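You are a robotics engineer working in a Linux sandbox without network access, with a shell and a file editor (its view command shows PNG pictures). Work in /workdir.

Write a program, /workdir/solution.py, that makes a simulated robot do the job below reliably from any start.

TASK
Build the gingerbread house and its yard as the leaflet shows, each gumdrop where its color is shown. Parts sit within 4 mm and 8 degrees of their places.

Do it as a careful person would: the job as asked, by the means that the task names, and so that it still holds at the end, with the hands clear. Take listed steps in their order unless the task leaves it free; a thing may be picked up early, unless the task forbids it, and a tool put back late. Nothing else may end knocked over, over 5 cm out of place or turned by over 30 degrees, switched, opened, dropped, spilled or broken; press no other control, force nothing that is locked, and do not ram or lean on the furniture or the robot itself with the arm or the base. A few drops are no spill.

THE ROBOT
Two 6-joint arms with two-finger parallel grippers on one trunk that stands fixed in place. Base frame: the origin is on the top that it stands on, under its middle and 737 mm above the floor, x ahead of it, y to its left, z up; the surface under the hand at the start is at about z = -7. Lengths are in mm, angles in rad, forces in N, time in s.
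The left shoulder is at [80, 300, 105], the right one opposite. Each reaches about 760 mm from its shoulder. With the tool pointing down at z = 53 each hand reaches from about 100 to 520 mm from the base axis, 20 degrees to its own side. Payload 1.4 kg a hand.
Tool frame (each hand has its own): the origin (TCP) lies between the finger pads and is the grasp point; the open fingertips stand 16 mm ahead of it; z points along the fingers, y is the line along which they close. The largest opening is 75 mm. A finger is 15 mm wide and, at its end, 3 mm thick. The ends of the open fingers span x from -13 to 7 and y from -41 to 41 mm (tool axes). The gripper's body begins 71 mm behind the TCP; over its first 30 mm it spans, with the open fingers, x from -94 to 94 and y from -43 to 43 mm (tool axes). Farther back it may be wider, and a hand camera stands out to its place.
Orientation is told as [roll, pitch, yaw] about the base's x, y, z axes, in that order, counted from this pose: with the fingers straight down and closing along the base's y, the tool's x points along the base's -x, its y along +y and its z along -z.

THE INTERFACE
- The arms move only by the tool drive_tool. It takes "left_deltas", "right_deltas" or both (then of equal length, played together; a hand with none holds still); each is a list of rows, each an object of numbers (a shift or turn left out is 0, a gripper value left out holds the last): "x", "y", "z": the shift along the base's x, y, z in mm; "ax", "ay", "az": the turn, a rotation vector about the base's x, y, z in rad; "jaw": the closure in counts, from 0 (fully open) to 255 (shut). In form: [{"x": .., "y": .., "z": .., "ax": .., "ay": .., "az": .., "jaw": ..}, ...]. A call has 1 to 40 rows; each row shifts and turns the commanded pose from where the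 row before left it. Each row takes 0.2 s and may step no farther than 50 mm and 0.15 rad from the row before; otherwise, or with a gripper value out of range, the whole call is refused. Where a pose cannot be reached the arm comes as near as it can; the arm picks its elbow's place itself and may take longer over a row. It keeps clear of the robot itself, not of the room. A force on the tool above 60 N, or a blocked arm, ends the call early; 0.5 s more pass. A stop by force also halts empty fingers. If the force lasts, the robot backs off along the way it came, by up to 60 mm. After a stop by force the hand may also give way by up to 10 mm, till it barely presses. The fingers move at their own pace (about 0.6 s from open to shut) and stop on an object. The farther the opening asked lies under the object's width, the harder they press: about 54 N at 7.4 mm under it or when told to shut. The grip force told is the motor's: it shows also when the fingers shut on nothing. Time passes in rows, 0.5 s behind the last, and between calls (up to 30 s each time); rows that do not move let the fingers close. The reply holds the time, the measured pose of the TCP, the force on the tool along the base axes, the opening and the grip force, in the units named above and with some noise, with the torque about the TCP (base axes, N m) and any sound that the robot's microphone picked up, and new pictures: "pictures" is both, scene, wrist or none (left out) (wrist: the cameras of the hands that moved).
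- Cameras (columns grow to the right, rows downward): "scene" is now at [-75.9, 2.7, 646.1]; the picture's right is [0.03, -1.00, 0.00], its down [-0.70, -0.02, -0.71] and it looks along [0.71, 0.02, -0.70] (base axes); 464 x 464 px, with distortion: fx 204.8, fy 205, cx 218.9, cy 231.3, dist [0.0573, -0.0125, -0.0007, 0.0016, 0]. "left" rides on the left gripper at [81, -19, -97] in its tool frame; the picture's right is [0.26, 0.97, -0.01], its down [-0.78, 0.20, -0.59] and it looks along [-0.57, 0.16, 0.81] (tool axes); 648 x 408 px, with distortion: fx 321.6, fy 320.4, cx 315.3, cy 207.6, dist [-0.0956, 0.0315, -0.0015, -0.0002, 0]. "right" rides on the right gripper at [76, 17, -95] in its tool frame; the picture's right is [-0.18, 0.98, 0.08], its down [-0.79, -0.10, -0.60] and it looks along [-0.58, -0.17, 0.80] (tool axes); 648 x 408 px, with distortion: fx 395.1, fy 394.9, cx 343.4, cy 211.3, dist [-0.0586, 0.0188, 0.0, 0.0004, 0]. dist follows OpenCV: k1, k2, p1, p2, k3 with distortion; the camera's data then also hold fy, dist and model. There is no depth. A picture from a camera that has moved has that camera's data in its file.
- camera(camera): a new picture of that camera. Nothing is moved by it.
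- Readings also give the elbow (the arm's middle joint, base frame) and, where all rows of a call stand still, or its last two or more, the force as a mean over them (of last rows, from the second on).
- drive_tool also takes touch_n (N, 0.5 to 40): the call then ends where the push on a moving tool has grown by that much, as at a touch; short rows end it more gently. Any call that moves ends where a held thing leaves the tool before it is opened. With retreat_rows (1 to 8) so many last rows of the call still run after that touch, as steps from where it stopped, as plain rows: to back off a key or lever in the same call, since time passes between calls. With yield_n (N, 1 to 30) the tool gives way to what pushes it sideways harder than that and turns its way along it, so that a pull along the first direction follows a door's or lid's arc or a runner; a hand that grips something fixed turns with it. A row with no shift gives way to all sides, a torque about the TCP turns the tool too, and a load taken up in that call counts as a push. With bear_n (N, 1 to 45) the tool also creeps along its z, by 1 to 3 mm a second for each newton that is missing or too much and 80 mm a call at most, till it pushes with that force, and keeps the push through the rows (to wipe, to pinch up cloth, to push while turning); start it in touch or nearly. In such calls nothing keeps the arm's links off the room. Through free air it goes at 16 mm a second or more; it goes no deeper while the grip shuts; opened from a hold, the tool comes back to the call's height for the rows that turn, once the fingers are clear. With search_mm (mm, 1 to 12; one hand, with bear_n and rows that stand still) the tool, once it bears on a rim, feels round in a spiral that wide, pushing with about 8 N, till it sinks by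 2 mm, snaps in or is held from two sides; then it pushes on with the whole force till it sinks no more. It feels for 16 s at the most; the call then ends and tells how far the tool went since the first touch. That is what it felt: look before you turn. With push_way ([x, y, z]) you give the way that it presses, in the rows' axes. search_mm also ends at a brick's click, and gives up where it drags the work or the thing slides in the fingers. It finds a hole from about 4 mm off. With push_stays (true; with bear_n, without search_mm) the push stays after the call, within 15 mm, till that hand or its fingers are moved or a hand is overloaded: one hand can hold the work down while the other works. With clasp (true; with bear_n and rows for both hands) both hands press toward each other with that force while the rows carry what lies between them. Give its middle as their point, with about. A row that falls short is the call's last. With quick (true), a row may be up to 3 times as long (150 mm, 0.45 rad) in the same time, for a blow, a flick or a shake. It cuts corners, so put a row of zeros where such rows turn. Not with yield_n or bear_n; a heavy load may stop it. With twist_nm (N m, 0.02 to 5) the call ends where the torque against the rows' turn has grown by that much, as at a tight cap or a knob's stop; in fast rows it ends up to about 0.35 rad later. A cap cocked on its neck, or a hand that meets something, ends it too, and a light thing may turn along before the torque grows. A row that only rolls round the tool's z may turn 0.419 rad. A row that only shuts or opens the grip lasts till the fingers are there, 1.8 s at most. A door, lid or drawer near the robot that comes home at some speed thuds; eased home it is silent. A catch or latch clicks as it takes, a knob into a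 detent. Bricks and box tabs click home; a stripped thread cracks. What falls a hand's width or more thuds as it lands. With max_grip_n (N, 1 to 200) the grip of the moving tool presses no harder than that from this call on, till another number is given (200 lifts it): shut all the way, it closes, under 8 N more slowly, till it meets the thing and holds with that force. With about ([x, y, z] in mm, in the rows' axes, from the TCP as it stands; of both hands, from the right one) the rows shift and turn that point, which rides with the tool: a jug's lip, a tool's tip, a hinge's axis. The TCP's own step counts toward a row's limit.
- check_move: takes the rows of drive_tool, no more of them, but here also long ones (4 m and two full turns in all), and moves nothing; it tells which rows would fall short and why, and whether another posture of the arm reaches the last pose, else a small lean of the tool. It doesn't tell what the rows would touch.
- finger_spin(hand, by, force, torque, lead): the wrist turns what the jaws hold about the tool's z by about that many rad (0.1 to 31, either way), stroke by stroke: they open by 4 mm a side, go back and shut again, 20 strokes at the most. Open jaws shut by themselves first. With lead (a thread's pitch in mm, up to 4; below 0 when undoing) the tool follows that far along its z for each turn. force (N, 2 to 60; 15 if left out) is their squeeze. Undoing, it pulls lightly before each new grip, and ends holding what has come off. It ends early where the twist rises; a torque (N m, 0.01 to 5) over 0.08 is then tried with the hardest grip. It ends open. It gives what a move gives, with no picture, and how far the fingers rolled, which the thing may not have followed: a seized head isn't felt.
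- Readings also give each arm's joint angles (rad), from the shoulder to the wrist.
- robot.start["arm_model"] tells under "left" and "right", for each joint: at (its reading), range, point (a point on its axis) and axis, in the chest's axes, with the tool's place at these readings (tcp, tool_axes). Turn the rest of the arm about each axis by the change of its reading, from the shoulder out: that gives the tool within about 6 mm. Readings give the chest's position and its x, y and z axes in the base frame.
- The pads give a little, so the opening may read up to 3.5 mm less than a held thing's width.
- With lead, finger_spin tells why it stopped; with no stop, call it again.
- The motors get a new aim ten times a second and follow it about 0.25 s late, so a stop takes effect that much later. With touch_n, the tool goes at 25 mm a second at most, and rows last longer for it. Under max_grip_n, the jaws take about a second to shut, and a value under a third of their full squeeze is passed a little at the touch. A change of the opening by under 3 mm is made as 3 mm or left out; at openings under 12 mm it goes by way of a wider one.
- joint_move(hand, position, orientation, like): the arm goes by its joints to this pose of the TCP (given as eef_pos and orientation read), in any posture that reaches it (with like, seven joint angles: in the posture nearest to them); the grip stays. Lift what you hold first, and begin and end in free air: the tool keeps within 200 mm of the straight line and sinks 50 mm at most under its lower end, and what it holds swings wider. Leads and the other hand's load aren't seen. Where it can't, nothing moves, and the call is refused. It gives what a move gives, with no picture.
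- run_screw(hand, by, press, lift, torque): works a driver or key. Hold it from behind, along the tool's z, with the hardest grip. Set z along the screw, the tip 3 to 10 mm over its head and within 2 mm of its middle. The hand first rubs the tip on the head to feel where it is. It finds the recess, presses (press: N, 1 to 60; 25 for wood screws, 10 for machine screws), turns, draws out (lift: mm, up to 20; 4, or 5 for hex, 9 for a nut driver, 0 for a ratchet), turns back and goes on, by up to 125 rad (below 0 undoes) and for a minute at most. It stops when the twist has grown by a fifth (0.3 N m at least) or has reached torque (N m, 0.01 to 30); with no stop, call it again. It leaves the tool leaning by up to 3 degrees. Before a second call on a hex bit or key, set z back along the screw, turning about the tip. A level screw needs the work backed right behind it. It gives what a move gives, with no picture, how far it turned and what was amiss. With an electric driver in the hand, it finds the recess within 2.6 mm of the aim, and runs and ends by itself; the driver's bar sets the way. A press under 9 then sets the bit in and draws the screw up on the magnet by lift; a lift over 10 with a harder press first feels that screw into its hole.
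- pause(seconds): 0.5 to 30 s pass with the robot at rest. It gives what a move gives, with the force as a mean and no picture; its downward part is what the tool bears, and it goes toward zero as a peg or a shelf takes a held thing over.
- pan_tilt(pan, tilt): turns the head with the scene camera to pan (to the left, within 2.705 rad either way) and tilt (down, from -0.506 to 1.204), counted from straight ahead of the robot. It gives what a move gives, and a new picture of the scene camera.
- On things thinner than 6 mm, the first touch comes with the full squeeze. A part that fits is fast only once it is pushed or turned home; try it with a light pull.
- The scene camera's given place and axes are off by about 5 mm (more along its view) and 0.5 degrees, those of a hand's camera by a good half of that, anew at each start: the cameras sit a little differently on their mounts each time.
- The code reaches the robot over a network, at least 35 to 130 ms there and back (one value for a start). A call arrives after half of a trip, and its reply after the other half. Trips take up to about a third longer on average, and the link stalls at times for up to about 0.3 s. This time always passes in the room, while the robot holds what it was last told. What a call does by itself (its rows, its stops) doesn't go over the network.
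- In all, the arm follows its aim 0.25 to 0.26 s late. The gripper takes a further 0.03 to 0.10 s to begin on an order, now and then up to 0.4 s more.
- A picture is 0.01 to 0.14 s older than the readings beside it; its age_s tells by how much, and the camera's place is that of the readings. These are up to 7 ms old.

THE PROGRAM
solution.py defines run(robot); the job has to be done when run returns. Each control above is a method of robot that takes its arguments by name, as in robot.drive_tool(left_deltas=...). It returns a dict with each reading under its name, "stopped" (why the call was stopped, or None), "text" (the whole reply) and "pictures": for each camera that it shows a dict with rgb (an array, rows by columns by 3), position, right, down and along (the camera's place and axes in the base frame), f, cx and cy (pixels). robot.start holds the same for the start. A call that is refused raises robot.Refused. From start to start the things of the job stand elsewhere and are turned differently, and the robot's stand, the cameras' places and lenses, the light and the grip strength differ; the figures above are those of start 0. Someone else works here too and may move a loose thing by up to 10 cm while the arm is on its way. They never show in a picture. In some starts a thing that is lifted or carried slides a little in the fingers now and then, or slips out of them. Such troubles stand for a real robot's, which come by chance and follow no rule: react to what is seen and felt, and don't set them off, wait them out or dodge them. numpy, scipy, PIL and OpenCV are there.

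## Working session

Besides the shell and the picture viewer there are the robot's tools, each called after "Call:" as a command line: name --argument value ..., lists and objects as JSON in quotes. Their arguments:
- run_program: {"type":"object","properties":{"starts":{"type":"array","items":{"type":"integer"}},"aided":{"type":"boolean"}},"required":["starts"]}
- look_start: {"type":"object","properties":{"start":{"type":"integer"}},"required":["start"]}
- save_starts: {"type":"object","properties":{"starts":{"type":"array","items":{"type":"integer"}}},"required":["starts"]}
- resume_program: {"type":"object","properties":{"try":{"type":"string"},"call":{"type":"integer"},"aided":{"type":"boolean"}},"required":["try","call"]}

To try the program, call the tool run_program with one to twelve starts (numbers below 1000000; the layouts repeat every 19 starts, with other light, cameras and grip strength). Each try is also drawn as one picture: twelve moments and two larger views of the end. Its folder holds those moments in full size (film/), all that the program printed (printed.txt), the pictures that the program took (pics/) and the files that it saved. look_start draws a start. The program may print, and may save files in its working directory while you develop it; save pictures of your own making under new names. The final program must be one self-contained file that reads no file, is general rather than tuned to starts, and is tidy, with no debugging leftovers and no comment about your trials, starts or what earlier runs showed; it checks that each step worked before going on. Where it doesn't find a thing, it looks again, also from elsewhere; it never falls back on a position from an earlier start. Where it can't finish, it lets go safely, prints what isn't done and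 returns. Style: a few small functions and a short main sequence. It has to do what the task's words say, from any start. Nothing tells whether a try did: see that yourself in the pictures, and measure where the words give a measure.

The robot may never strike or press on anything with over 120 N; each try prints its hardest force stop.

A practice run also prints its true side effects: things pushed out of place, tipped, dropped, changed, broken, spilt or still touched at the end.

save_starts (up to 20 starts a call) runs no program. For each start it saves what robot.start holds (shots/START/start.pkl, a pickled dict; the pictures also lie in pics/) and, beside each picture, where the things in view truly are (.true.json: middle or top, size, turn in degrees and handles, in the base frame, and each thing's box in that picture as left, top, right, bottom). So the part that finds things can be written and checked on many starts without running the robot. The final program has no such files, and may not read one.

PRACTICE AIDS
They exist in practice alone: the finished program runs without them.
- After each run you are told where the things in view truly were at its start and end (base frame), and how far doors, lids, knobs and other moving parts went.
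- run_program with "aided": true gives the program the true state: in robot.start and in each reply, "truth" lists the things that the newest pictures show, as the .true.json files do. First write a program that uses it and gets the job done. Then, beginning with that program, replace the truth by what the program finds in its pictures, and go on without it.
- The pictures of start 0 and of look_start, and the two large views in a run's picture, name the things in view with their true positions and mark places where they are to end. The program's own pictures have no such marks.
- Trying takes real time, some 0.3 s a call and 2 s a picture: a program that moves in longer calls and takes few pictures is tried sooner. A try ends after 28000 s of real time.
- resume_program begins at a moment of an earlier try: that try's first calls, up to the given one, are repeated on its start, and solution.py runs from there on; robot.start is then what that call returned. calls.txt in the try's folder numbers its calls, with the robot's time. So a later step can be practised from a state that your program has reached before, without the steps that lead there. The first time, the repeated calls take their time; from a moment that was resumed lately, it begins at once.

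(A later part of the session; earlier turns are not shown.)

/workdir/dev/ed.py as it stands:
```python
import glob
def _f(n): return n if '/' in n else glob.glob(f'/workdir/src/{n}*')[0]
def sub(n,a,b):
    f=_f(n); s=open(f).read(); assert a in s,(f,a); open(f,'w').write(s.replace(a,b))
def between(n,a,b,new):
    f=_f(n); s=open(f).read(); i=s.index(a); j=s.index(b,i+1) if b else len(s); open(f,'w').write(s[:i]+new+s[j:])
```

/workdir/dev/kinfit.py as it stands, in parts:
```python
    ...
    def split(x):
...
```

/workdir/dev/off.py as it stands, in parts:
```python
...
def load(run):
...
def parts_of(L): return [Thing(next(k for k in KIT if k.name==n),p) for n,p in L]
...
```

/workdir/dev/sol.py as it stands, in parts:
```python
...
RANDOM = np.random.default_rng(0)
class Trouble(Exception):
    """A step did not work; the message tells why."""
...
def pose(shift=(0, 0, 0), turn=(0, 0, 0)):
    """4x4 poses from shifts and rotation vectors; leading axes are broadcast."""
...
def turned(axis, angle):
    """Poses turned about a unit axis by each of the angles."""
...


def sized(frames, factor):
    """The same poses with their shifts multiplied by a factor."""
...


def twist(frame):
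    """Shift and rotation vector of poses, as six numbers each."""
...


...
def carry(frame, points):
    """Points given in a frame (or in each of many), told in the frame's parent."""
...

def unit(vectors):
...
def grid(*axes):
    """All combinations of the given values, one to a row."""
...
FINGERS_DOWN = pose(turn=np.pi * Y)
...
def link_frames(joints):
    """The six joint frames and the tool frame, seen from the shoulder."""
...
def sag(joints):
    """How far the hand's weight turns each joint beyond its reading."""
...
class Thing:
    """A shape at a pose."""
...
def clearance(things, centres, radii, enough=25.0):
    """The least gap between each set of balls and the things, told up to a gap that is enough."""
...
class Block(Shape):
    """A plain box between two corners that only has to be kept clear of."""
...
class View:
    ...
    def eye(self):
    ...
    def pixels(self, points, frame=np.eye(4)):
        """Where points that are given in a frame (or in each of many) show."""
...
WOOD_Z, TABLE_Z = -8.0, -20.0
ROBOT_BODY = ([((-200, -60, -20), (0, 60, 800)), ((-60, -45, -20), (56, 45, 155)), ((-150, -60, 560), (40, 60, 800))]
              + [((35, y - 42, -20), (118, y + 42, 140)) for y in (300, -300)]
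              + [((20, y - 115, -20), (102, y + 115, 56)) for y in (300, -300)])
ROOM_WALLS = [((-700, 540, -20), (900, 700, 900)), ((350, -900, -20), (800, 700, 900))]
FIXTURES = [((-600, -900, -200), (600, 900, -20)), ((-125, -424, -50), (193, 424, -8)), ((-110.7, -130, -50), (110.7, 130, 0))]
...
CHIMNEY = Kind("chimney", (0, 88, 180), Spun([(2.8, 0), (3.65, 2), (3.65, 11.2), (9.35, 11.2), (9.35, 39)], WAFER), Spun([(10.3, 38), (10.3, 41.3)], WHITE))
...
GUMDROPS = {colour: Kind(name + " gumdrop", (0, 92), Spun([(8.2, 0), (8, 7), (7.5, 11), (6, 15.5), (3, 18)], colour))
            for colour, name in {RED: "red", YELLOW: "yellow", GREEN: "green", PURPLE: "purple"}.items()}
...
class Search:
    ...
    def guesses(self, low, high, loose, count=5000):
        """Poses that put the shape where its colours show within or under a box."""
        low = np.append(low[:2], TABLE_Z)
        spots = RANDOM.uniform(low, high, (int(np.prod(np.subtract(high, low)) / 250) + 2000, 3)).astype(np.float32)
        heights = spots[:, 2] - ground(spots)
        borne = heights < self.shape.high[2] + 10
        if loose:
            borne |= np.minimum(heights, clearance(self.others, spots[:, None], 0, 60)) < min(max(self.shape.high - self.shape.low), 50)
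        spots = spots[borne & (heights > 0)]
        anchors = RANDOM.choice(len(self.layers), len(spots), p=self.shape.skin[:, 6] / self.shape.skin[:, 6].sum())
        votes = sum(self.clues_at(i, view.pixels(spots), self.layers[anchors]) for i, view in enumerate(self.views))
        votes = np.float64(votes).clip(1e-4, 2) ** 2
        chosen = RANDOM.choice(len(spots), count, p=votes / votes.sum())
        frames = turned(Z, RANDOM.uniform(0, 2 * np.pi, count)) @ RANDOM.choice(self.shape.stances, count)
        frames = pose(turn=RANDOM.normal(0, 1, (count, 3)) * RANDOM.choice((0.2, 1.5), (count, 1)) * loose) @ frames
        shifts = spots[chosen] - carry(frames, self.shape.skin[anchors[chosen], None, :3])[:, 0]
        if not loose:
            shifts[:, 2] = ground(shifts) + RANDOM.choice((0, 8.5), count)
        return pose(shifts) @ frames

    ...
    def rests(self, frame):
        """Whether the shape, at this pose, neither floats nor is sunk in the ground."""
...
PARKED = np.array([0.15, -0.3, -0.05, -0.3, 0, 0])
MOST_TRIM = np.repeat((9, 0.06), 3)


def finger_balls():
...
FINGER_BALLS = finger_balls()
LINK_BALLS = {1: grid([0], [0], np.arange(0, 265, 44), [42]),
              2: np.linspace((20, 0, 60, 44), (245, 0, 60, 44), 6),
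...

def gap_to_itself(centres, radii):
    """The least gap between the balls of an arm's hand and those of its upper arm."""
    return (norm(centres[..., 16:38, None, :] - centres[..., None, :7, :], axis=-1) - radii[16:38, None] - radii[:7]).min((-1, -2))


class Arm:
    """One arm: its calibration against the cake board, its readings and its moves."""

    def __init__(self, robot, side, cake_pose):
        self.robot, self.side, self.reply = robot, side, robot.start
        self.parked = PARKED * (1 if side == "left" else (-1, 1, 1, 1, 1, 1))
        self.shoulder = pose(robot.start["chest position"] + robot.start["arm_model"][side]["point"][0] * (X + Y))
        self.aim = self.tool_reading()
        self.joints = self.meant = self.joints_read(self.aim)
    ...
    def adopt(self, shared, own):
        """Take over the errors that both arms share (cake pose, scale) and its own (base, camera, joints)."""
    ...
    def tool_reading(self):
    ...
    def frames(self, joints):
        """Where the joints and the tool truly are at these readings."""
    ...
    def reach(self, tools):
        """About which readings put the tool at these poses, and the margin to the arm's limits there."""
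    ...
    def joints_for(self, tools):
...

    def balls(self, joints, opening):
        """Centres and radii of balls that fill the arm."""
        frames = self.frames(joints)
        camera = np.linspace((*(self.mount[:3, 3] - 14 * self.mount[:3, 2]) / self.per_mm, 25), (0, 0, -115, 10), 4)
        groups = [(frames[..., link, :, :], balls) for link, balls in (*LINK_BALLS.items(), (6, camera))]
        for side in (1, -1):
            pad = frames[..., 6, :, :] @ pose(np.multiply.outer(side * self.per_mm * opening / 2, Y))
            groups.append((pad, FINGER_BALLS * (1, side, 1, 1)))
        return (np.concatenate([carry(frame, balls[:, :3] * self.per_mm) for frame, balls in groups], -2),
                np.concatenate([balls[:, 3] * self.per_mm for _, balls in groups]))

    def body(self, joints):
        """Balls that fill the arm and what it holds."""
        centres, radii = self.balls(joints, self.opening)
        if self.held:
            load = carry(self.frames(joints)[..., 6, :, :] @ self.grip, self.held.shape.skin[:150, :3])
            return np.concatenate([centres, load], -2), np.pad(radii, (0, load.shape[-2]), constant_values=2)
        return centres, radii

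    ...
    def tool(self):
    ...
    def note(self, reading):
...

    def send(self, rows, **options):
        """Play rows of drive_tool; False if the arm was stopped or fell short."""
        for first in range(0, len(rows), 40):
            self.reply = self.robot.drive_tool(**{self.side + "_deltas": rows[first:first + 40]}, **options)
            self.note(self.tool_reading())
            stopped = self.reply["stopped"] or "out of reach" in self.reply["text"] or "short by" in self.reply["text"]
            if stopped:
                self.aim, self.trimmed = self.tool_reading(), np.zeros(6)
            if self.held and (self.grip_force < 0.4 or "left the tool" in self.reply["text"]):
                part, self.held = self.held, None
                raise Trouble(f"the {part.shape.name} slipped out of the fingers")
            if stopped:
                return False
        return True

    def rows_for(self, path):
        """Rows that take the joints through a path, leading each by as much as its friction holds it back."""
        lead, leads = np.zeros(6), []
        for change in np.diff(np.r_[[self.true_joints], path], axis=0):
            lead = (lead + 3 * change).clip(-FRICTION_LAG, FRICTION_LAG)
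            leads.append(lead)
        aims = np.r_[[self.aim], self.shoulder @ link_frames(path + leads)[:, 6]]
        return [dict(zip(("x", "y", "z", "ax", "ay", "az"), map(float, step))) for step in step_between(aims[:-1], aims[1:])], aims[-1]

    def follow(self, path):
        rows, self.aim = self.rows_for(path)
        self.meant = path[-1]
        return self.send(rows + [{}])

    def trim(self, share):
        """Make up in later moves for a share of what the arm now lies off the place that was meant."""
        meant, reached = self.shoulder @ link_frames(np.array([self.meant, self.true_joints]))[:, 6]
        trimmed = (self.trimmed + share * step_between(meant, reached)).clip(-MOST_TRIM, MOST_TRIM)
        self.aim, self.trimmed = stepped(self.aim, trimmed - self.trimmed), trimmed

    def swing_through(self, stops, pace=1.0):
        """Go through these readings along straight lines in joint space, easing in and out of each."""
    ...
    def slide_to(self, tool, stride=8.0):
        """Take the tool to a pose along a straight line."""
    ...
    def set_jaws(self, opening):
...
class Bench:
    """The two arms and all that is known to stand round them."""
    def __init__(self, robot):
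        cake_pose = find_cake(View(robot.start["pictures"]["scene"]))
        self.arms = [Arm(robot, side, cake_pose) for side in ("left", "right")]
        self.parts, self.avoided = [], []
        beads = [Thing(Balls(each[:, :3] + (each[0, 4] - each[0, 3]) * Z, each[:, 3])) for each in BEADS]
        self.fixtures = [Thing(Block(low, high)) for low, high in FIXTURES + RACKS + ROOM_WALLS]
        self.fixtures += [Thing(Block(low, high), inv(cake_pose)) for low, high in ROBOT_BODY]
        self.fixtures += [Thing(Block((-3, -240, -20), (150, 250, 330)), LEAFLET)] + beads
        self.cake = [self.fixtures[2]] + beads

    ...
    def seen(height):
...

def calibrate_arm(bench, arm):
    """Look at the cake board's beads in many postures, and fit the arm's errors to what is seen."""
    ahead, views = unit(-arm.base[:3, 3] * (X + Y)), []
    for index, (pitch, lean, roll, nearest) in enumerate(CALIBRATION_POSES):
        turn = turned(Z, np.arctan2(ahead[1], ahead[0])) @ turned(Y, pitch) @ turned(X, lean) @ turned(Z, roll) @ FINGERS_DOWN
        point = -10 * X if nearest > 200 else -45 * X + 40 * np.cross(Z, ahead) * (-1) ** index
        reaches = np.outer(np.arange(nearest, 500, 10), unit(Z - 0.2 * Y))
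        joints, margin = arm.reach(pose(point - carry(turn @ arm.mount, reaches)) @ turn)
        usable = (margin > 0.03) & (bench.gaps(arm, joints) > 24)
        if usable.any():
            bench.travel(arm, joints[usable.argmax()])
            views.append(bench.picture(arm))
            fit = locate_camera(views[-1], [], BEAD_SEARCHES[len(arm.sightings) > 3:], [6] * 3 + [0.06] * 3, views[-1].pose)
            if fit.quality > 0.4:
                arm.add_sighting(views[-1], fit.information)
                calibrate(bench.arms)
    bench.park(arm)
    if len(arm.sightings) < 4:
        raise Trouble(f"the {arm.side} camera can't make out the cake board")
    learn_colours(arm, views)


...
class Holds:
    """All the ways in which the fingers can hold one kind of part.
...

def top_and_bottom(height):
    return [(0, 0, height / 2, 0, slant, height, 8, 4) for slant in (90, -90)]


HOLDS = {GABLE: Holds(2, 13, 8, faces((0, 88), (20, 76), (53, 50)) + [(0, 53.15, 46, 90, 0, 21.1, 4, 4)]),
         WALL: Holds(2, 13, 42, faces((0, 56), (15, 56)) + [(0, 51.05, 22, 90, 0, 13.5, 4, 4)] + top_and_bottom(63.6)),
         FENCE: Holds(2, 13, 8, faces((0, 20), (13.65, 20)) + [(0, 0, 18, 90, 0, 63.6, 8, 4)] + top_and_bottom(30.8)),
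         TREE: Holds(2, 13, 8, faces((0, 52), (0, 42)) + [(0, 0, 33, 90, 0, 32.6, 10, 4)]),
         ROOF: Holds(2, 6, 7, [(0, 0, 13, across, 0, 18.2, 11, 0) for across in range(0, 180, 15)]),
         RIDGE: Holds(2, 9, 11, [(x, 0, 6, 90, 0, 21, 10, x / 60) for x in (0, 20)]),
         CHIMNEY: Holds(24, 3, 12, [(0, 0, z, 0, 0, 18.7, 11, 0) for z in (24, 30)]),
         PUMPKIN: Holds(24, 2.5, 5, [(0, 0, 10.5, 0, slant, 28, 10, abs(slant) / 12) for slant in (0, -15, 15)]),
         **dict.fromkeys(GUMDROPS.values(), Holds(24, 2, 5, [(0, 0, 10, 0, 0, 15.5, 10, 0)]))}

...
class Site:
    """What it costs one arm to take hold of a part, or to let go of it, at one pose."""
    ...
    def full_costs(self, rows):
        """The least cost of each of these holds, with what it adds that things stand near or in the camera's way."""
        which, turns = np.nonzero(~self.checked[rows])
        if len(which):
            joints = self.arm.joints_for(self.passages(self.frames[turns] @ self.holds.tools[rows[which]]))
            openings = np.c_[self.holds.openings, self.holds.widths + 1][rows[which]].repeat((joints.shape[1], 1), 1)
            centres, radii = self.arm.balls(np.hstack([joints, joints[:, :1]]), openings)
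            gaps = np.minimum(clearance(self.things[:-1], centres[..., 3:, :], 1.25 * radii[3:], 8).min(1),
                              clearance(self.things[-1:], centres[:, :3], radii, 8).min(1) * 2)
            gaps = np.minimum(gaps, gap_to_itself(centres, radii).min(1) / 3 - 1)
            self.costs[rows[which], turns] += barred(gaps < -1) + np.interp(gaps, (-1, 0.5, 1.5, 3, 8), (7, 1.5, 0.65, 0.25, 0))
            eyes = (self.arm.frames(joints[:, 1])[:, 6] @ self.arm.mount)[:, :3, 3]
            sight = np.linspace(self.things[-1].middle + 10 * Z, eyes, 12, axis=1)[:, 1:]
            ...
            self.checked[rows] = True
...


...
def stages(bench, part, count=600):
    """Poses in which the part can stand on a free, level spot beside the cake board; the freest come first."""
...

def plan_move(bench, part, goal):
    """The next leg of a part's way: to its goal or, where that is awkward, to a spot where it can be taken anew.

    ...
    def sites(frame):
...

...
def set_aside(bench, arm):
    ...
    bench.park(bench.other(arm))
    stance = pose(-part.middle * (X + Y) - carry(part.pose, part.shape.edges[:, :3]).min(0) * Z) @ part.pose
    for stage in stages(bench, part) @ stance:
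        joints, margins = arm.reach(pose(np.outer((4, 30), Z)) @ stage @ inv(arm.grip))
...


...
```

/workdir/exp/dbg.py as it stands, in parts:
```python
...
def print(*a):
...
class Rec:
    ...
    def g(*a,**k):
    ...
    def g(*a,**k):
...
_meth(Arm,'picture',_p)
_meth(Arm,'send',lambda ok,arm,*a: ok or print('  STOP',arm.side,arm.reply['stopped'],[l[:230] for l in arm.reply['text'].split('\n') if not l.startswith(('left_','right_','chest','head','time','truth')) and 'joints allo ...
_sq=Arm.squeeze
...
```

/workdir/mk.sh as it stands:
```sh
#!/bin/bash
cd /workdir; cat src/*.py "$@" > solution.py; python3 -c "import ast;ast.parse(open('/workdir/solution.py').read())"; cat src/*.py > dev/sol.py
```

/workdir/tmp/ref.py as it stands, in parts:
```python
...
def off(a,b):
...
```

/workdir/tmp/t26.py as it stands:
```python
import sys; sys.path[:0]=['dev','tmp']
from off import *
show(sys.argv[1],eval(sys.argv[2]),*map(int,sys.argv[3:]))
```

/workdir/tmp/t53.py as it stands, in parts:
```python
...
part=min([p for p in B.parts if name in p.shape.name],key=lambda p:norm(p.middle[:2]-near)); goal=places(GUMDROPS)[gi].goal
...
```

```bash
cd /workdir && python3 tmp/tr.py 034_start53 right 757 765 red | cut -c1-150; python3 tmp/tr.py 034_start1 right 715 724 pump| cut -c1-150;  python3 tmp/tr.py 034_start2 left 584 591 tree| cut -c1-150; python3 tmp/tr.py 034_start2 right 584 591 tree| cut -c1-150; python3 tmp/tr.py 031_start53 right 1530 1535| cut -c1-150; grep -E "^\[(5[6-9]|6[01]).\]" runs/034_start2/log.txt | grep -v -E "judge 4|SITS|cake" | cut -c1-150; grep -E "^\[6[89].\]" runs/034_start3/log.txt | tail -4 | cut -c1-150
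```

```text
757 1449.4 [107.  -29.4  25.1] [ 0.1 -0.6  0.1] 14.6 2.8 
758 camera {'camera': 'right'} [([105.0, -23.0, 13.0], 29)]
759 camera {'camera': 'left'} [([105.0, -23.0, 13.0], 29)]
760 1451.0 [106.8 -28.5  25.8] [-0.2 -0.6  0.3] 14.6 3.3 
761 1452.3 [106.4 -29.1  21.3] [ 0.2 -0.4  0.1] 14.6 3.0 
762 1453.7 [107.5 -28.4  18.6] [-0.7  0.1  2. ] 14.6 2.9 stopped in row 3 (right hand): the held thing left the tool;
763 1454.9 [107.3 -28.3  18.8] [-0.5 -0.5  1.6] 14.6 2.6 stopped in row 4 (right hand): the held thing left the tool;
764 1459.4 [107.1 -28.3  18.8] [-0.3 -0.4  0. ] 14.6 2.8 
765 1467.6 [ 318.  -340.8  278.2] [-0.8  0.2 -1.4] 14.6 3.1 
715 1412.5 [ 403.7 -407.8   28.4] [ 0.3 -0.1  0.8] 38.4 0.1 
716 1413.6 [ 403.5 -408.5   28.7] [-0.2  0.1  0.5] 28.6 0.1 
717 1414.6 [ 403.9 -408.5   28.6] [ 0.4 -0.1  0. ] 32.3 0.0 
718 1415.5 [ 403.8 -408.6   28.7] [ 1.3 -0.6  0.3] 27.9 2.9 
719 1416.8 [ 403.2 -408.1   39.2] [-0.5 -0.4 -0.7] 27.9 2.4 
720 1418.2 [ 404.  -407.8   54.9] [ 0.4 -0.1 -0.2] 27.9 3.8 
721 1424.8 [237.7 -62.5  63.3] [-2.6 -0.6 -0.8] 27.9 1.7 stopped in row 29 (right hand): the held thing left the tool
722 1429.2 [ 319.2 -341.3  279.7] [-0.4  0.6 -0.4] 27.9 1.8 
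723 1433.5 [ 319.2 -341.3  279.7] [ 0.1 -0.3 -0.8] 27.9 1.8 
724 camera {'camera': 'left'} []
584 1120.6 [222.  360.8  65.4] [ 0.3 -0.4 -0.3] 17.0 0.1 
585 1121.6 [221.6 360.2  65.4] [0.3 0.3 0.4] 17.0 0.1 
586 1123.0 [221.6 360.2  65.4] [-0.5 -0.1 -0.2] 17.0 0.0 
587 1123.9 [222.  360.1  65.3] [-0.1  1.3  0.9] 4.4 56.8 
588 1125.1 [221.9 360.8  77.3] [-1.6  0.2 -1.4] 4.4 56.3 
589 1126.5 [220.3 360.8  90. ] [-0.8 -0.1 -0.6] 4.4 55.7 
590 1130.6 [244.5 232.8 109.6] [-0.9  1.1 -0.8] 3.3 0.0 stopped in row 14 (left hand): the held thing left the tool;
591 1136.3 [318.3 339.9 280.3] [0.  0.2 0.9] 3.3 0.2 
584 1120.6 [ 318.6 -340.3  280.7] [-0.1  0.1  0.2] 30.0 0.1 
585 1121.6 [ 318.6 -340.3  280.7] [-0.6 -1.3 -0.2] 30.0 0.0 
586 1123.0 [ 318.6 -340.3  280.7] [-0.2  0.2 -0.5] 30.0 0.1 
587 1123.9 [ 318.6 -340.3  280.7] [ 0.2 -0.6 -0.4] 30.0 0.1 
588 1125.1 [ 318.6 -340.3  280.7] [1.  1.2 1.1] 30.0 0.0 
589 1126.5 [ 318.6 -340.3  280.7] [ 0.   0.8 -0.5] 30.0 0.0 
590 1130.6 [ 318.6 -340.3  280.7] [-0.3 -0.2  0.3] 30.0 0.2 stopped in row 14 (left hand): the held thing left the tool;
591 1136.3 [ 318.6 -340.5  280.6] [0.6 0.  1.6] 30.0 0.0 
1530 3713.8 [ 364.6 -452.6   18.5] [0.  0.6 1. ] 14.4 2.4 
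1531 3715.0 [ 365.  -452.1   31.4] [-0.2  0.4 -0.9] 14.4 2.1 
1532 3716.5 [ 364.9 -451.3   42.9] [ 1.3  0.5 -1.1] 14.4 2.6 
1533 3725.5 [ 376.4 -208.8  131. ] [ 1.3 -0.7 -0.2] 14.0 0.2 stopped in row 40 (right hand): the held thing left the tool
1534 3728.3 [ 318.3 -340.2  280. ] [-1.2  1.1 -1.7] 14.0 0.1 
1535 3733.2 [ 318.3 -340.4  280. ] [-0.1 -0.2  0. ] 14.0 0.0 
[564]    lower 1.2,0.3,7.4/-0 0.3,0.2,3.6/1 0.4,-0.1,0.9/2 0.3,-0.1,0.8/2
[568]    judge 2 (2.3 1.4 -0.9 | 0.5 -1.9 3.3) q0.47 m0.56
[575] INSPECT tree [-83.2 362.9  26.1] moved 1.0 tilt 0 q0.54 m0.59
[575]   PLAN left cost 0.7 to [-177.5    8.5  -20. ] hold [-0.  -1.1 57.7] tilts 20 20
[579]    judge 1 (-1.0 0.0 -0.0 | -0.0 -0.0 0.1) q0.52 m0.50
[587]    grip True w6.2 4.4/56.8
[590] Trying again: the tree slipped out of the fingers.
[609] INSPECT tree [-77.4 296.9  26.6] moved 67.1 tilt 20 q0.34 m0.26
[611] INSPECT tree [-77.6 311.9   7. ] moved 24.7 tilt 105 q0.57 m0.59
[613] INSPECT tree [-77.7 311.7   7. ] moved 0.2 tilt 105 q0.55 m0.63
[613] Trying again: no hand can take the tree to its place.
[690]   SITS red gumdrop True [ 0.1 -0.4 -0.4] tilt 0.0 yaw -60.0
[693] cake r q0.58 (0.1 0.4 -0.0 | 0.0 -0.0 0.0) trim (0.3 0.3 -1.3 | 1.5 0.8 0.1) (0.3 -1.7 -1.7 | 0.2 2.8 -0.0)
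[697] INSPECT green gumdrop [-157.4 -265.8  -11. ] moved 1.2 tilt 92 q0.64 m0.81
[697] Trying again: no hand can take the green gumdrop to its place.
```

```bash
cd /workdir && export OMP_NUM_THREADS=1; python3 tmp/t53.py 034_start2 615 tree 11 -77,311 | sed 's/np.float64//g;s/array//g'; python3 tmp/t53.py 034_start3 699 green 14 -157,-266 | sed 's/np.float64//g;s/array//g'; python3 - <<'E'
import pickle
for run,nm in (('034_start3','green'),('034_start2','tree')):
    S=pickle.load(open(f'/workdir/runs/{run}/shots.pkl','rb'))[0]; seen=set()
    for s in S:
        for t in s['truth'] or []:
            k=(tuple(t['centre']),t['tilt'])
            if nm in t['name'] and k not in seen and abs(k[0][1])>200: seen.add(k); print(run,s['call'],k)
E
python3 tmp/t26.py 034_start3 "[695,697]" 1 0 2; cp tmp/a.png tmp/b.png;  python3 tmp/t26.py 034_start2 "[611,613]" 1 0 2; python3 -c "
import cv2,numpy as np;cv2.imwrite('tmp/a.png',np.vstack([cv2.imread('tmp/b.png'),cv2.imread('tmp/a.png')]))"
```

```text
[[ -0.88  -0.12  -0.46 -61.77]
 [ -0.48   0.22   0.85 282.35]
 [ -0.     0.97  -0.26  15.85]
 [  0.     0.     0.     1.  ]] [([-254.83,  324.62,   90.55]), ([-283.29, -276.23,   90.54])]
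left reach 706 388 180 lifts 25.0 25.0
  start 346 0.08175437363957172
  both inf inf
right reach 148 694 0 lifts 25.0 25.0
  start 0 inf
[('tree', ([-78., 312.,   7.]))]
left 65 {(1, (6.0)): 47, (26, (6.0)): 64, (33, (6.0)): 30, (5, (6.0)): 16, ('tree', (6.0)): 47, (0, (6.0)): 29, (7, (6.0)): 3} [((8.0), 0, (6.0)), ((8.0), 0, (6.0)), ((8.0), 0, (6.0)), ((8.0), 0, (6.0))]
right 65 {(0, (6.0)): 5, (1, (6.0)): 27, ('fence', (32.6)): 6, ('tree', (32.6)): 12, ('roof', (32.6)): 2, ('gable', (32.6)): 4} [((-21.1), 1, (6.0)), ((-21.1), 1, (6.0)), ((-22.5), 1, (6.0)), ((-22.5), 1, (6.0))]
[[  -0.02    0.85    0.53 -162.18]
 [   0.03    0.53   -0.85 -258.23]
 [  -1.      0.     -0.03  -10.72]
 [   0.      0.      0.      1.  ]] [([-290.37,  386.64,   92.4 ]), ([-214.13, -213.13,   91.97])]
left reach 38 135 0 lifts 70.0 25.0
  start 0 inf
right reach 98 135 28 lifts 70.0 25.0
  start 0 inf
  both inf 0.6561432095219735
[('green gumdrop', ([-157., -266.,  -11.]))]
left 65 {(32, (15.5)): 22, (0, (15.5)): 6, (34, (15.5)): 22} [((-31.4), 34, (15.5)), ((-37.9), 34, (15.5)), ((-40.3), 34, (15.5)), ((-41.1), 34, (15.5))]
right 65 {(34, (15.5)): 47, (32, (15.5)): 62, (1, (15.5)): 16} [((-6.2), 1, (15.5)), ((-6.4), 1, (15.5)), ((-7.7), 34, (15.5)), ((-7.8), 34, (15.5))]
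034_start3 6 ((116.0, -365.0, 0.0), 92)
034_start2 6 ((222.0, 358.0, 41.0), 0)
034_start2 6 ((291.0, 350.0, 41.0), 0)
034_start2 593 ((231.0, 305.0, 21.0), 105)
```

View /workdir/tmp/a.png

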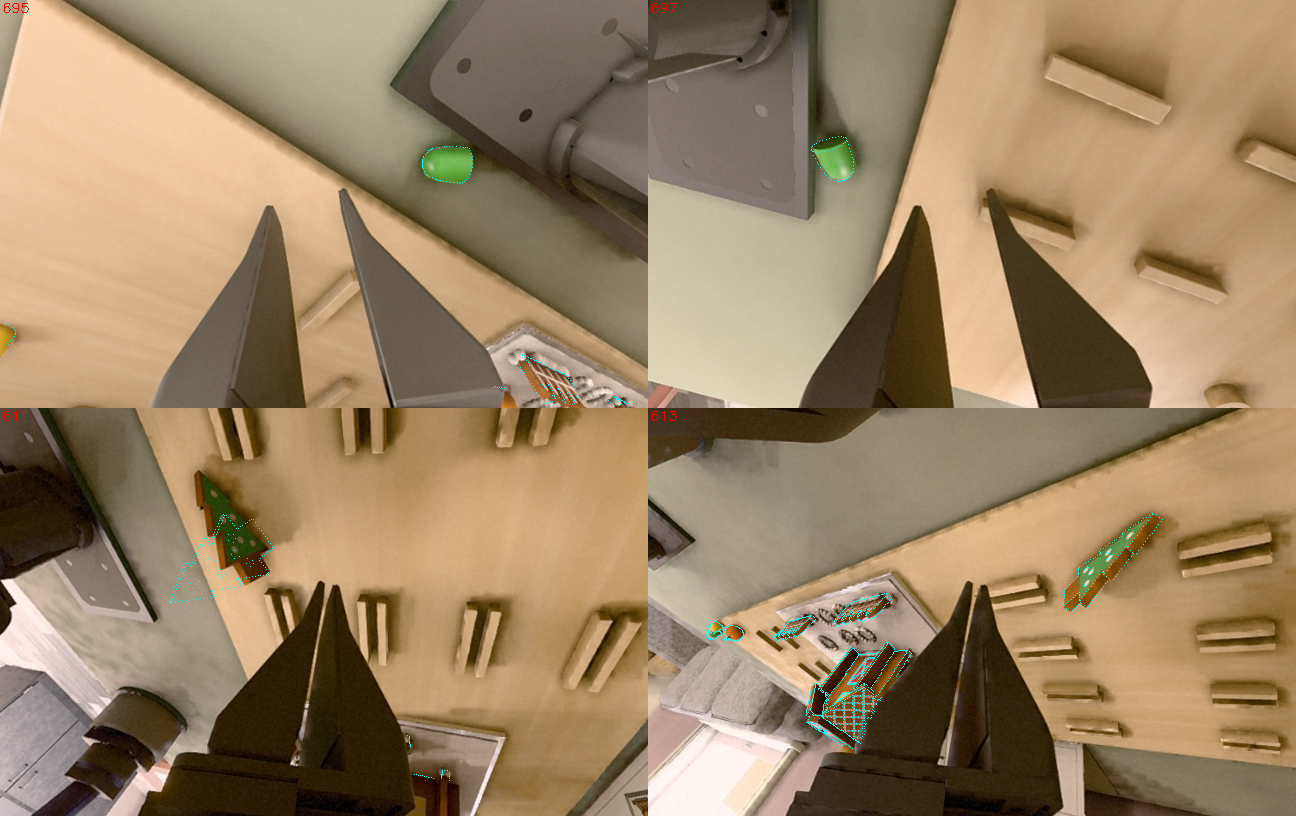

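```bash
cd /workdir && cat > tmp/t55.py <<'E'
import sys; sys.path[:0]=['dev','tmp']
from off import *
B,S,V=load('034_start3'); a=B.arms[1]; F=a.base@inv(a.shoulder); k=a.per_mm
print('fixture vs calibrated', twist(inv(sized(F,k))@B.fixtures[32].pose), carry(F,[(100,-300,0)])*k, carry(B.fixtures[32].pose,[(100,-300,0)]))
boxes=eval(sys.argv[1]); c=carry(F,[(95,-320,20)])*k; L=[]
for i,s in enumerate(S):
    if 690<s['call']<800 and s['tag']!='check':
        d=carry(inv(s['pose']),c)[0]
        if d[2]>0 and abs(d[0]/d[2])<.65 and abs(d[1]/d[2])<.42 and d[2]<330: L.append(i)
print(len(L)); out=[]
for i in L[::max(1,len(L)//4)][:4]:
    v=V(i); im=np.uint8(255*(v.rgb/255)**.5).copy()
    for (lo,hi),col in zip(boxes,[(255,0,0),(0,255,255),(255,255,0),(0,255,0)]):
        P=grid(*zip(lo,hi)); px=v.pixels(carry(F,P)*k)
        for p,q in itertools.combinations(range(8),2):
            if (P[p]!=P[q]).sum()==1: cv2.line(im,tuple(map(int,px[p])),tuple(map(int,px[q])),col,1)
    out.append(im)
out+=[out[0]*0]*(4-len(out))
cv2.imwrite('tmp/a.png',np.vstack([np.hstack(out[:2]),np.hstack(out[2:])])[...,::-1])
E
OMP_NUM_THREADS=1 python3 tmp/t55.py "[((20,-415,-7),(102,-185,20)),((35,-342,-7),(118,-258,140))]"
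```

```text
fixture vs calibrated [-4.56  5.04  0.35 -0.    0.02 -0.01] [[-166.47 -202.43  -11.86]] [[-169.02 -208.03  -13.  ]]
9
```

View /workdir/tmp/a.png

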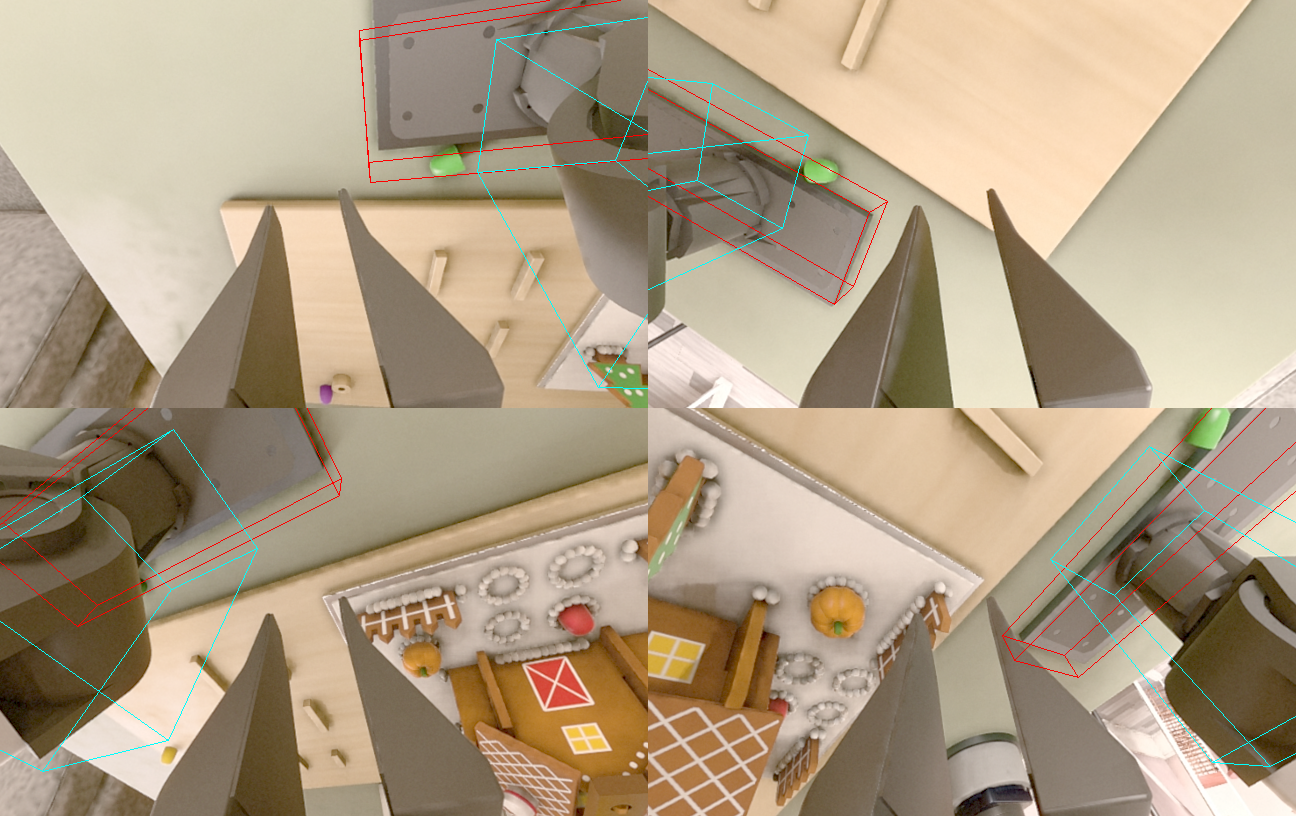

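```bash
cd /workdir && grep -rhoE "(short by|out of reach|robot itself|own body|trunk|base)[^.;]{0,90}" runs/0*/log.txt runs/0*/printed.txt | sed -E 's/[0-9]+(\.[0-9]+)?/N/g' | sort | uniq -c | sort -rn | head -8; cat > exp/probe.py <<'E'

def run(robot):
    np.set_printoptions(precision=1,suppress=True)
    bench=Bench(robot); arm=bench.arms[1]; F=arm.base@inv(arm.shoulder)
    arm.swing_through([arm.joints + (0, -0.35, 0.1, -0.15, 0, 0), arm.parked]); arm.set_jaws(4)
    for x,y in ((125,-395),(105,-390),(80,-395),(95,-365),(60,-370),(118,-340),(120,-300)):
        yaw=np.arctan2(y+300,x-60)
        def T(z): return F@pose((x,y,z))@turned(Z,yaw)@turned(Y,0.55)@FINGERS_DOWN@pose(-16*Z)
        j,m=arm.reach(np.array([T(70),T(5)]))
        if m.min()<0: print(x,y,'limit',m); continue
        arm.swing_through([arm.parked*(0,1,1,1,1,1)+j[0]*np.eye(6)[0],arm.joints_for(T(70))]); out=[]
        for z in range(60,-1,-5):
            ok=arm.slide_to(T(z)); tip=(inv(F)@arm.tool@pose(16*Z))[:3,3]; f=arm.reply['right_wrist_force']
            if not ok or norm(f)>4: break
        print(x,y,'aim',z,'tip',tip,f,arm.reply['stopped'],[l[:200] for l in arm.reply['text'].split('\n') if 'short' in l or 'reach' in l])
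        arm.slide_to(T(70))
E
./mk.sh exp/probe.py
```

```text
     81 short by N
     59 out of reach, approached as far as the arm can: row N (row N: the arm would meet the robot's body
      5 out of reach, approached as far as the arm can: row N (row N: the arm would meet the other arm
```

Call:
run_program --starts '[0]' --aided true

```text
start 0: the program ran to its end; ended at 81 s after 37 calls; force stops 0; side effects: none; picture: runs/035_start0/film.png
truly, at the start (base frame, mm): gingerbread gable middle [415.0, 282.0, 55.0], turned 89.0 degrees; gingerbread wall middle [293.0, 291.0, 34.0], turned 81.0 degrees; gingerbread fence middle [472.0, 393.0, 18.0], turned 87.0 degrees; gingerbread tree middle [348.0, 405.0, 37.0], turned 93.0 degrees; gingerbread roof middle [254.0, -152.0, 21.0], turned 83.0 degrees; gingerbread gable middle [485.0, 268.0, 55.0], turned 80.0 degrees; gingerbread wall middle [352.0, 299.0, 34.0], turned 92.0 degrees; gingerbread fence middle [532.0, 385.0, 18.0], turned 75.0 degrees; gingerbread tree middle [385.0, 405.0, 37.0], turned 83.0 degrees; gingerbread roof middle [330.0, -168.0, 21.0], turned -104.0 degrees; chocolate ridge middle [425.0, -184.0, 16.0], turned 79.0 degrees; wafer chimney middle [287.0, -250.0, 24.0], turned -72.0 degrees; red gumdrop middle [501.0, -281.0, 1.0], turned -177.0 degrees; green gumdrop middle [357.0, -304.0, 12.0], turned 151.0 degrees; yellow gumdrop middle [287.0, -362.0, 0.0], turned -25.0 degrees; purple gumdrop middle [383.0, -176.0, 12.0], turned 52.0 degrees
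truly, at the end (base frame, mm): gingerbread gable middle [415.0, 282.0, 55.0], turned 89.0 degrees; gingerbread wall middle [293.0, 291.0, 34.0], turned 81.0 degrees; gingerbread fence middle [472.0, 393.0, 18.0], turned 87.0 degrees; gingerbread tree middle [348.0, 405.0, 37.0], turned 93.0 degrees; gingerbread roof middle [254.0, -152.0, 21.0], turned 83.0 degrees; gingerbread gable middle [485.0, 268.0, 55.0], turned 80.0 degrees; gingerbread wall middle [352.0, 299.0, 34.0], turned 92.0 degrees; gingerbread fence middle [532.0, 385.0, 18.0], turned 75.0 degrees; gingerbread tree middle [385.0, 405.0, 37.0], turned 83.0 degrees; gingerbread roof middle [330.0, -168.0, 21.0], turned -104.0 degrees; chocolate ridge middle [425.0, -184.0, 16.0], turned 79.0 degrees; wafer chimney middle [287.0, -250.0, 24.0], turned -72.0 degrees; green gumdrop middle [357.0, -304.0, 12.0], turned 151.0 degrees; purple gumdrop middle [383.0, -176.0, 12.0], turned 52.0 degrees; pastry work board middle [371.0, 53.0, 4.0], turned -97.0 degrees; iced cake board middle [339.0, 57.0, 11.0], turned -97.0 degrees
125 -395 aim 0 tip [ 124.1 -393.7    0. ] [-0.1, 0.8, 1.1] None []
105 -390 aim 50 tip [ 104.6 -389.6   54. ] [0.1, -0.4, -0.2] None ["right hand out of reach, approached as far as the arm can: row 1 (row 1: the arm would meet the robot's body; short by 4.0 mm and 0.0 rad)"]
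80 -395 aim 60 tip [  79.9 -394.8   63.1] [0.2, -1.0, 1.3] None ["right hand out of reach, approached as far as the arm can: row 2 (row 2: the arm would meet the robot's body; short by 3.0 mm and 0.0 rad)"]
95 -365 aim 60 tip [  96.7 -366.8   67.3] [-0.9, -0.9, -0.1] None ["right hand out of reach, approached as far as the arm can: row 1 (row 1: the arm would meet the robot's body; short by 10.0 mm and 0.0 rad)"]
60 -370 aim 60 tip [  60.5 -377.4   65.8] [0.3, 0.4, 0.4] None ["right hand out of reach, approached as far as the arm can: row 2 (row 2: the arm would meet the robot's body; short by 5.0 mm and 0.0 rad)"]
118 -340 aim 60 tip [ 122.7 -344.6   69.9] [-0.3, -1.0, 0.2] None ["right hand out of reach, approached as far as the arm can: row 1 (row 1: the arm would meet the robot's body; short by 7.0 mm and 0.017 rad)"]
120 -300 aim 60 tip [ 136.  -298.2   72.4] [-0.1, -0.6, 0.2] None ["right hand out of reach, approached as far as the arm can: row 1 (row 1: the arm would meet the robot's body; short by 7.0 mm and 0.035 rad)"]
```

```bash
cd /workdir && PYTHONPATH=dev python3 - <<'E'
from ed import *
between('50','    def send(self','    def rows_for(','''    def send(self, rows):
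        """Play rows of drive_tool; gives the reason if the arm was stopped or fell short."""
        for first in range(0, len(rows), 40):
            before = self.opening
            self.reply = self.robot.drive_tool(**{self.side + "_deltas": rows[first:first + 40]})
            self.note(self.tool_reading())
            stop = self.reply["stopped"] or next((words for words in ("out of reach", "short by") if words in self.reply["text"]), "")
            if stop:
                self.aim, self.trimmed = self.tool_reading(), np.zeros(6)
            if self.held and (self.grip_force < 0.4 or LOOSENED in stop and self.grip_force > 30 and self.opening < before - 0.3):
                part, self.held = self.held, None
                raise Trouble(f"the {part.shape.name} slipped out of the fingers")
            if stop:
                return stop
        return ""

''')
between('50','    def follow(self','    def trim(','''    def follow(self, path):
        """Go through a path, and on from where a light grip has ended the call; False if the arm was stopped."""
        self.meant = path[-1]
        for _ in range(8):
            rows, self.aim = self.rows_for(path)
            stop = self.send(rows + [{}])
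            if LOOSENED not in stop:
                break
            path = path[norm(path - self.joints, axis=1).argmin():]
        return not stop

''')
sub('50','''MOST_TRIM = np.repeat((9, 0.06), 3)
''','''MOST_TRIM = np.repeat((9, 0.06), 3)
LOOSENED = "the held thing left the tool"
''')
sub('/workdir/exp/dbg.py','lambda ok,arm,*a: ok or','lambda ok,arm,*a: ok and')
sub('70','''[(0, 0, 10, 0, 0, 15.5, 10, 0)]''','''[(0, 0, 10, 0, 0, 15.5, 10, 0)] + top_and_bottom(18)''')
sub('70','''for x in (0, 20)]),''','''for x in (0, 20)] + top_and_bottom(8.7, 20)),''')
sub('70','''def top_and_bottom(height):
    return [(0, 0,''','''def top_and_bottom(height, x=0):
    return [(x, 0,''')
sub('70','''for across in range(0, 180, 15)]),''','''for across in range(0, 180, 15)] + [(0, 0, 3, 90, 0, 53.8, 10, 8)]),''')
between('70','def plan_move(',None,'''def grounded(shape, frame):
    """The pose, shifted so that the shape rests on the origin."""
    return pose(-carry(frame, shape.middle)[0] * (X + Y) - carry(frame, shape.edges[:, :3]).min(0) * Z) @ frame


def righting(part):
    """The least turn, as a rotation vector, that brings a part to stand or to lie flat."""
    ups = (part.pose @ HOLDS[part.shape].symmetries @ inv(part.shape.stances[:2, None]))[..., :3, 2].reshape(-1, 3)
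    up = ups[ups[:, 2].argmax()]
    return unit(np.cross(up, Z)) * np.arccos(up[2].clip(-1, 1))


def plan_move(bench, part, goal):
    """The next leg of a part's way: to its goal or, where that is awkward, to a spot where it can be taken anew.

    A gumdrop that lies is set down leaning, so that it tips onto its base. Where no whole way is found,
    a part is set down nearer to a stance, and the way goes on from how it then rests."""
    def sites(frame):
        return [Site(bench, arm, part, frame) for arm in bench.arms]

    def best_leg(starts, ends):
        return min(map(plan_leg, starts, ends), key=lambda leg: leg.cost)

    starts, ends, spots = sites(part.pose), sites(goal), stages(bench, part)
    stance = min(part.shape.stances[:2], key=lambda each: abs(each[2, 2] - part.pose[2, 2]))
    lies = stance[2, 2] < 0.5
    lean = pose(4 * Z, 0.5 * Y) if lies and part.shape in GUMDROPS.values() else np.eye(4)
    # Detours: how the part is set down, how it then rests, where it goes next (if not to its goal), and a cost.
    detours = [(stage @ lean, stage, None, 0) for stage in spots[:30] if part.shape is not CHIMNEY]
    if lies:
        detours += [(stage @ stance, stage @ stance, stage @ lean if lean[2, 3] else None, 3) for stage in spots[:20]]
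    best = best_leg(starts, ends)
    least = best.cost - 1
    for tried, (down, rest, onward, extra) in enumerate(detours):
        if least < 1.5 + 0.25 * tried:
            break
        middles = sites(rest)
        later = best_leg(middles, ends if onward is None else sites(onward)).cost + extra
        if later < least:
            first = best_leg(starts, middles if np.allclose(down, rest) else sites(down))
            if first.cost + later < least:
                best, least = first, first.cost + later
    for share, stage in zip(np.linspace(1, 0, 60), itertools.cycle(spots)):
        if np.isfinite(best.cost):
            return best
        turn = pose(turn=RANDOM.normal(share * righting(part), 0.15))
        best = best_leg(starts, sites(stage @ grounded(part.shape, turn @ part.pose)))
    raise Trouble(f"no hand can take the {part.shape.name} to its place")


''')
sub('80','''    stance = pose(-part.middle * (X + Y) - carry(part.pose, part.shape.edges[:, :3]).min(0) * Z) @ part.pose
    for stage in stages(bench, part) @ stance:''','''    for stage in stages(bench, part) @ grounded(part.shape, part.pose):''')
E
./mk.sh exp/dbg.py; cat >> tmp/t53.py <<'E'
t=time.time()
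try: l=plan_move(B,part,goal); print(l.arm.side,l.cost,l.width,l.end[:3].ravel())
except Trouble as e: print(e)
print(time.time()-t)
E
export OMP_NUM_THREADS=1; python3 tmp/t53.py 034_start2 615 tree 11 -77,311 | tail -2; python3 tmp/t53.py 034_start3 699 green 14 -157,-266 | sed 's/np.float64//g;s/array//g' | tail -3; grep -n "def unit" -A3 src/10*
```

```text
left 2.6074435940394816 6.0 [  -0.45   -0.54    0.71   27.99    0.31    0.65    0.69 -326.73   -0.84    0.53   -0.13    7.41]
5.839196443557739
right 65 {(34, (15.5)): 47, (32, (15.5)): 62, (1, (15.5)): 16, (34, (18.0)): 100, (32, (18.0)): 563, (21, (18.0)): 41, (1, (18.0)): 147, (0, (18.0)): 29} [((-6.2), 1, (15.5)), ((-6.4), 1, (15.5)), ((-7.7), 34, (15.5)), ((-7.8), 34, (15.5))]
no hand can take the green gumdrop to its place
96.3486819267273
49:def unit(vectors):
50-    return vectors / (norm(vectors, axis=-1, keepdims=True) + 1e-12)
51-
52-
```

```bash
cd /workdir && cat > tmp/t56.py <<'E'
import sys; sys.path[:0]=['dev','tmp']
from off import *
B,S,V=load('034_start3'); B.parts=parts_of([s for s in S if s['call']>=699][0]['parts'])
part=[p for p in B.parts if 'green' in p.shape.name][0]; a=B.arms[1]
body=B.fixtures[28:35]; B.fixtures=[f for f in B.fixtures if f not in body]
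H=HOLDS[part.shape]=Holds(24,2,5,[(0,0,10,0,0,15.5,10,0),(0,0,13,0,0,14,10,0)]+[(0,0,9,0,s,w,8,4) for s,w in((90,18),(-90,18),(20,18),(-20,18),(70,20),(-70,20))])
s=Site(B,a,part,part.pose); s.full_costs(np.flatnonzero(np.isfinite(s.costs.min(1)))); r,t=np.nonzero(np.isfinite(s.costs)); print(len(r))
j=a.joints_for(s.frames[t]@H.tools[r]); k=a.per_mm
a.adopt(np.zeros(7),np.zeros(18)); a.base=a.shoulder
c,rad=a.balls(j-sag(j),H.openings[r]); g=np.array([clearance([Thing(b.shape)],c[:,3:],rad[3:]) for b in body[4::2]]).T
seen=set()
for i in np.argsort(-g.min(1)):
    key=(H.widths[r[i]],round(g[i].min()))
    if key not in seen and len(seen)<10: seen.add(key); print(g[i],H.widths[r[i]],H.openings[r[i]],s.costs[r[i],t[i]].round(1),j[i])
E
OMP_NUM_THREADS=1 python3 tmp/t56.py
```

```text
381
[10.13  8.82] 20.0 24.8 0.8 [-0.66 -0.22  0.97 -0.48  0.09  0.92]
[8.3  9.56] 20.0 24.8 0.8 [-0.56 -0.21  0.97 -0.5   0.02  0.76]
[9.05 7.25] 20.0 28.0 2.2 [-0.66 -0.22  0.97 -0.48  0.08  0.92]
[6.23 8.01] 20.0 28.0 1.6 [-0.56 -0.21  0.98 -0.51  0.02  0.77]
[8.65 5.14] 20.0 28.0 6.3 [-0.65 -0.15  0.95 -0.45  0.1   1.08]
[6.43 4.4 ] 20.0 24.8 0.8 [-0.58 -0.22  0.98 -0.49  0.01  0.79]
[4.96 3.96] 14.0 20.0 1.7 [-0.46 -0.11  0.95 -0.5  -0.38 -0.69]
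[8.78 3.28] 20.0 28.0 2.8 [-0.54 -0.09  0.94 -0.47 -0.    0.81]
[9.3  2.42] 20.0 28.0 3.4 [-0.61 -0.12  0.94 -0.46  0.05  0.95]
[3.56 1.98] 15.5 21.5 2.6 [-0.45 -0.12  0.96 -0.5  -0.38 -0.7 ]
```

```bash
cd /workdir && PYTHONPATH=dev python3 - <<'E'
from ed import *
between('35','ROBOT_BODY =','ROOM_WALLS','''# The robot's fixed parts in its base frame, and the boxes round them that it keeps its arms out of.
TRUNK = [((-200, -60, -20), (0, 60, 800)), ((-60, -45, -20), (56, 45, 155)), ((-150, -60, 560), (40, 60, 800))]
FEET = [((20, y - half, -20), (x, y + half, top)) for y in (300, -300) for x, half, top in ((95, 35, 140), (100, 110, 1))]
GUARDED = TRUNK + [((20, y - half, -20), (x, y + half, top)) for y in (300, -300) for x, half, top in ((118, 42, 140), (102, 115, 56))]
''')
between('50','def gap_to_itself(','class Arm:','')
sub('50','''LINK_BALLS = {''','''GUARDS = [Thing(Block(low, high)) for low, high in GUARDED]
LINK_BALLS = {''')
sub('50','''    def balls(self, joints, opening):
        """Centres and radii of balls that fill the arm."""
        frames = self.frames(joints)
''','''    def balls(self, joints, opening, as_read=False):
        """Centres and radii of balls that fill the arm."""
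        frames = sized(self.shoulder @ link_frames(joints), self.per_mm) if as_read else self.frames(joints)
''')
sub('50','''    def body(self, joints):''','''    def gap_to_robot(self, joints, opening):
        """How near the arm comes to itself or to the robot's body, as the robot reckons it: by the bare readings."""
        centres, radii = (each / self.per_mm for each in self.balls(joints, opening, as_read=True))
        hand_to_upper_arm = norm(centres[..., 16:38, None, :] - centres[..., None, :7, :], axis=-1) - radii[16:38, None] - radii[:7]
        return np.minimum(hand_to_upper_arm.min((-1, -2)), clearance(GUARDS, centres[..., 3:, :], radii[3:], 30))

    def body(self, joints):''')
sub('60','gap_to_itself(centres, radii)','arm.gap_to_robot(joints, arm.opening)')
sub('60','''        self.fixtures += [Thing(Block(low, high), inv(cake_pose)) for low, high in ROBOT_BODY]
''','')
sub('70','gap_to_itself(centres, radii).min(1)','self.arm.gap_to_robot(joints, openings[:, :1]).min(1)')
sub('65','''            calibrate_arm(bench, arm)
''','''            calibrate_arm(bench, arm)
        stand = sized(arm.base @ inv(arm.shoulder), arm.per_mm)
        bench.fixtures += [Thing(Block(*np.multiply(box, arm.per_mm)), stand) for box in TRUNK + FEET]
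''')
sub('/workdir/dev/off.py','''    B.D=D
''','''    B.D=D; B.fixtures += [Thing(Block(*np.multiply(box, a.per_mm)), sized(a.base @ inv(a.shoulder), a.per_mm)) for box in TRUNK + FEET]
''')
E
./mk.sh exp/dbg.py; export OMP_NUM_THREADS=1;  python3 tmp/t53.py 034_start3 699 green 14 -157,-266 2>&1| sed 's/np.float64//g;s/array//g' | sed -n '5,9p'; cat tmp/t12.py; cat > tmp/t57.py <<'E'
import sys; sys.path[:0]=['dev','tmp']
from off import *
for r in sys.argv[1:]:
    B,S,V=load(r); l,a=B.arms
    print(r,carry(a.base@inv(a.shoulder),[(100,300,0)])-carry(l.base@inv(l.shoulder),[(100,300,0)]), a.gap_to_robot(a.parked,20.))
E
python3 tmp/t57.py 034_start{1,2,3,4,9}
```

```text
left reach 42 135 0 lifts 25.0 25.0
  start 0 inf
right reach 850 135 58 lifts 25.0 25.0
  start 1 4.829450618377561
  both inf 0.6561432095219735
import sys; sys.path[:0]=['dev','tmp']
from ref import *
for run in sys.argv[1:] or RUNS+OLD:
    B,S,V=load(run); B.parts=reference(run,B,S,None); B.avoided=[]; left=list(B.parts); out=[]; t0=time.time()
    for kind,goal in [(x.kind,x.goal) for x in places((RED,GREEN,YELLOW,PURPLE))]:
        p=min((x for x in left if x.shape is kind),key=lambda x:x.middle[0]); left.remove(p); s=kind.name[:3]+'_'*int(tilt(p)>60)
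        for k in range(6):
            try: l=plan_move(B,p,goal)
            except Trouble: s+='**'; break
            s+=f"{l.arm.side[0].upper()}{l.cost:.1f}"
            if norm(l.end[:3,3]-goal[:3,3])<1: break
            p.pose=l.end if not .5<l.end[2,2]<.99 else pose(l.end[:3,3]-4*Z)
        if k or '*' in s or l.cost>1.5: out.append(s)
        p.pose=goal
    print(run[4:],f'{time.time()-t0:.0f}s',*out,flush=True)
034_start1 [[-6.02 -2.33  0.63]] 30.0
034_start2 [[ 3.56 -2.32 -1.75]] 30.0
034_start3 [[20.78 -2.34  1.03]] 30.0
034_start4 [[-17.04   0.79   3.21]] 30.0
034_start9 [[ 4.11 -4.74 -0.62]] 30.0
```

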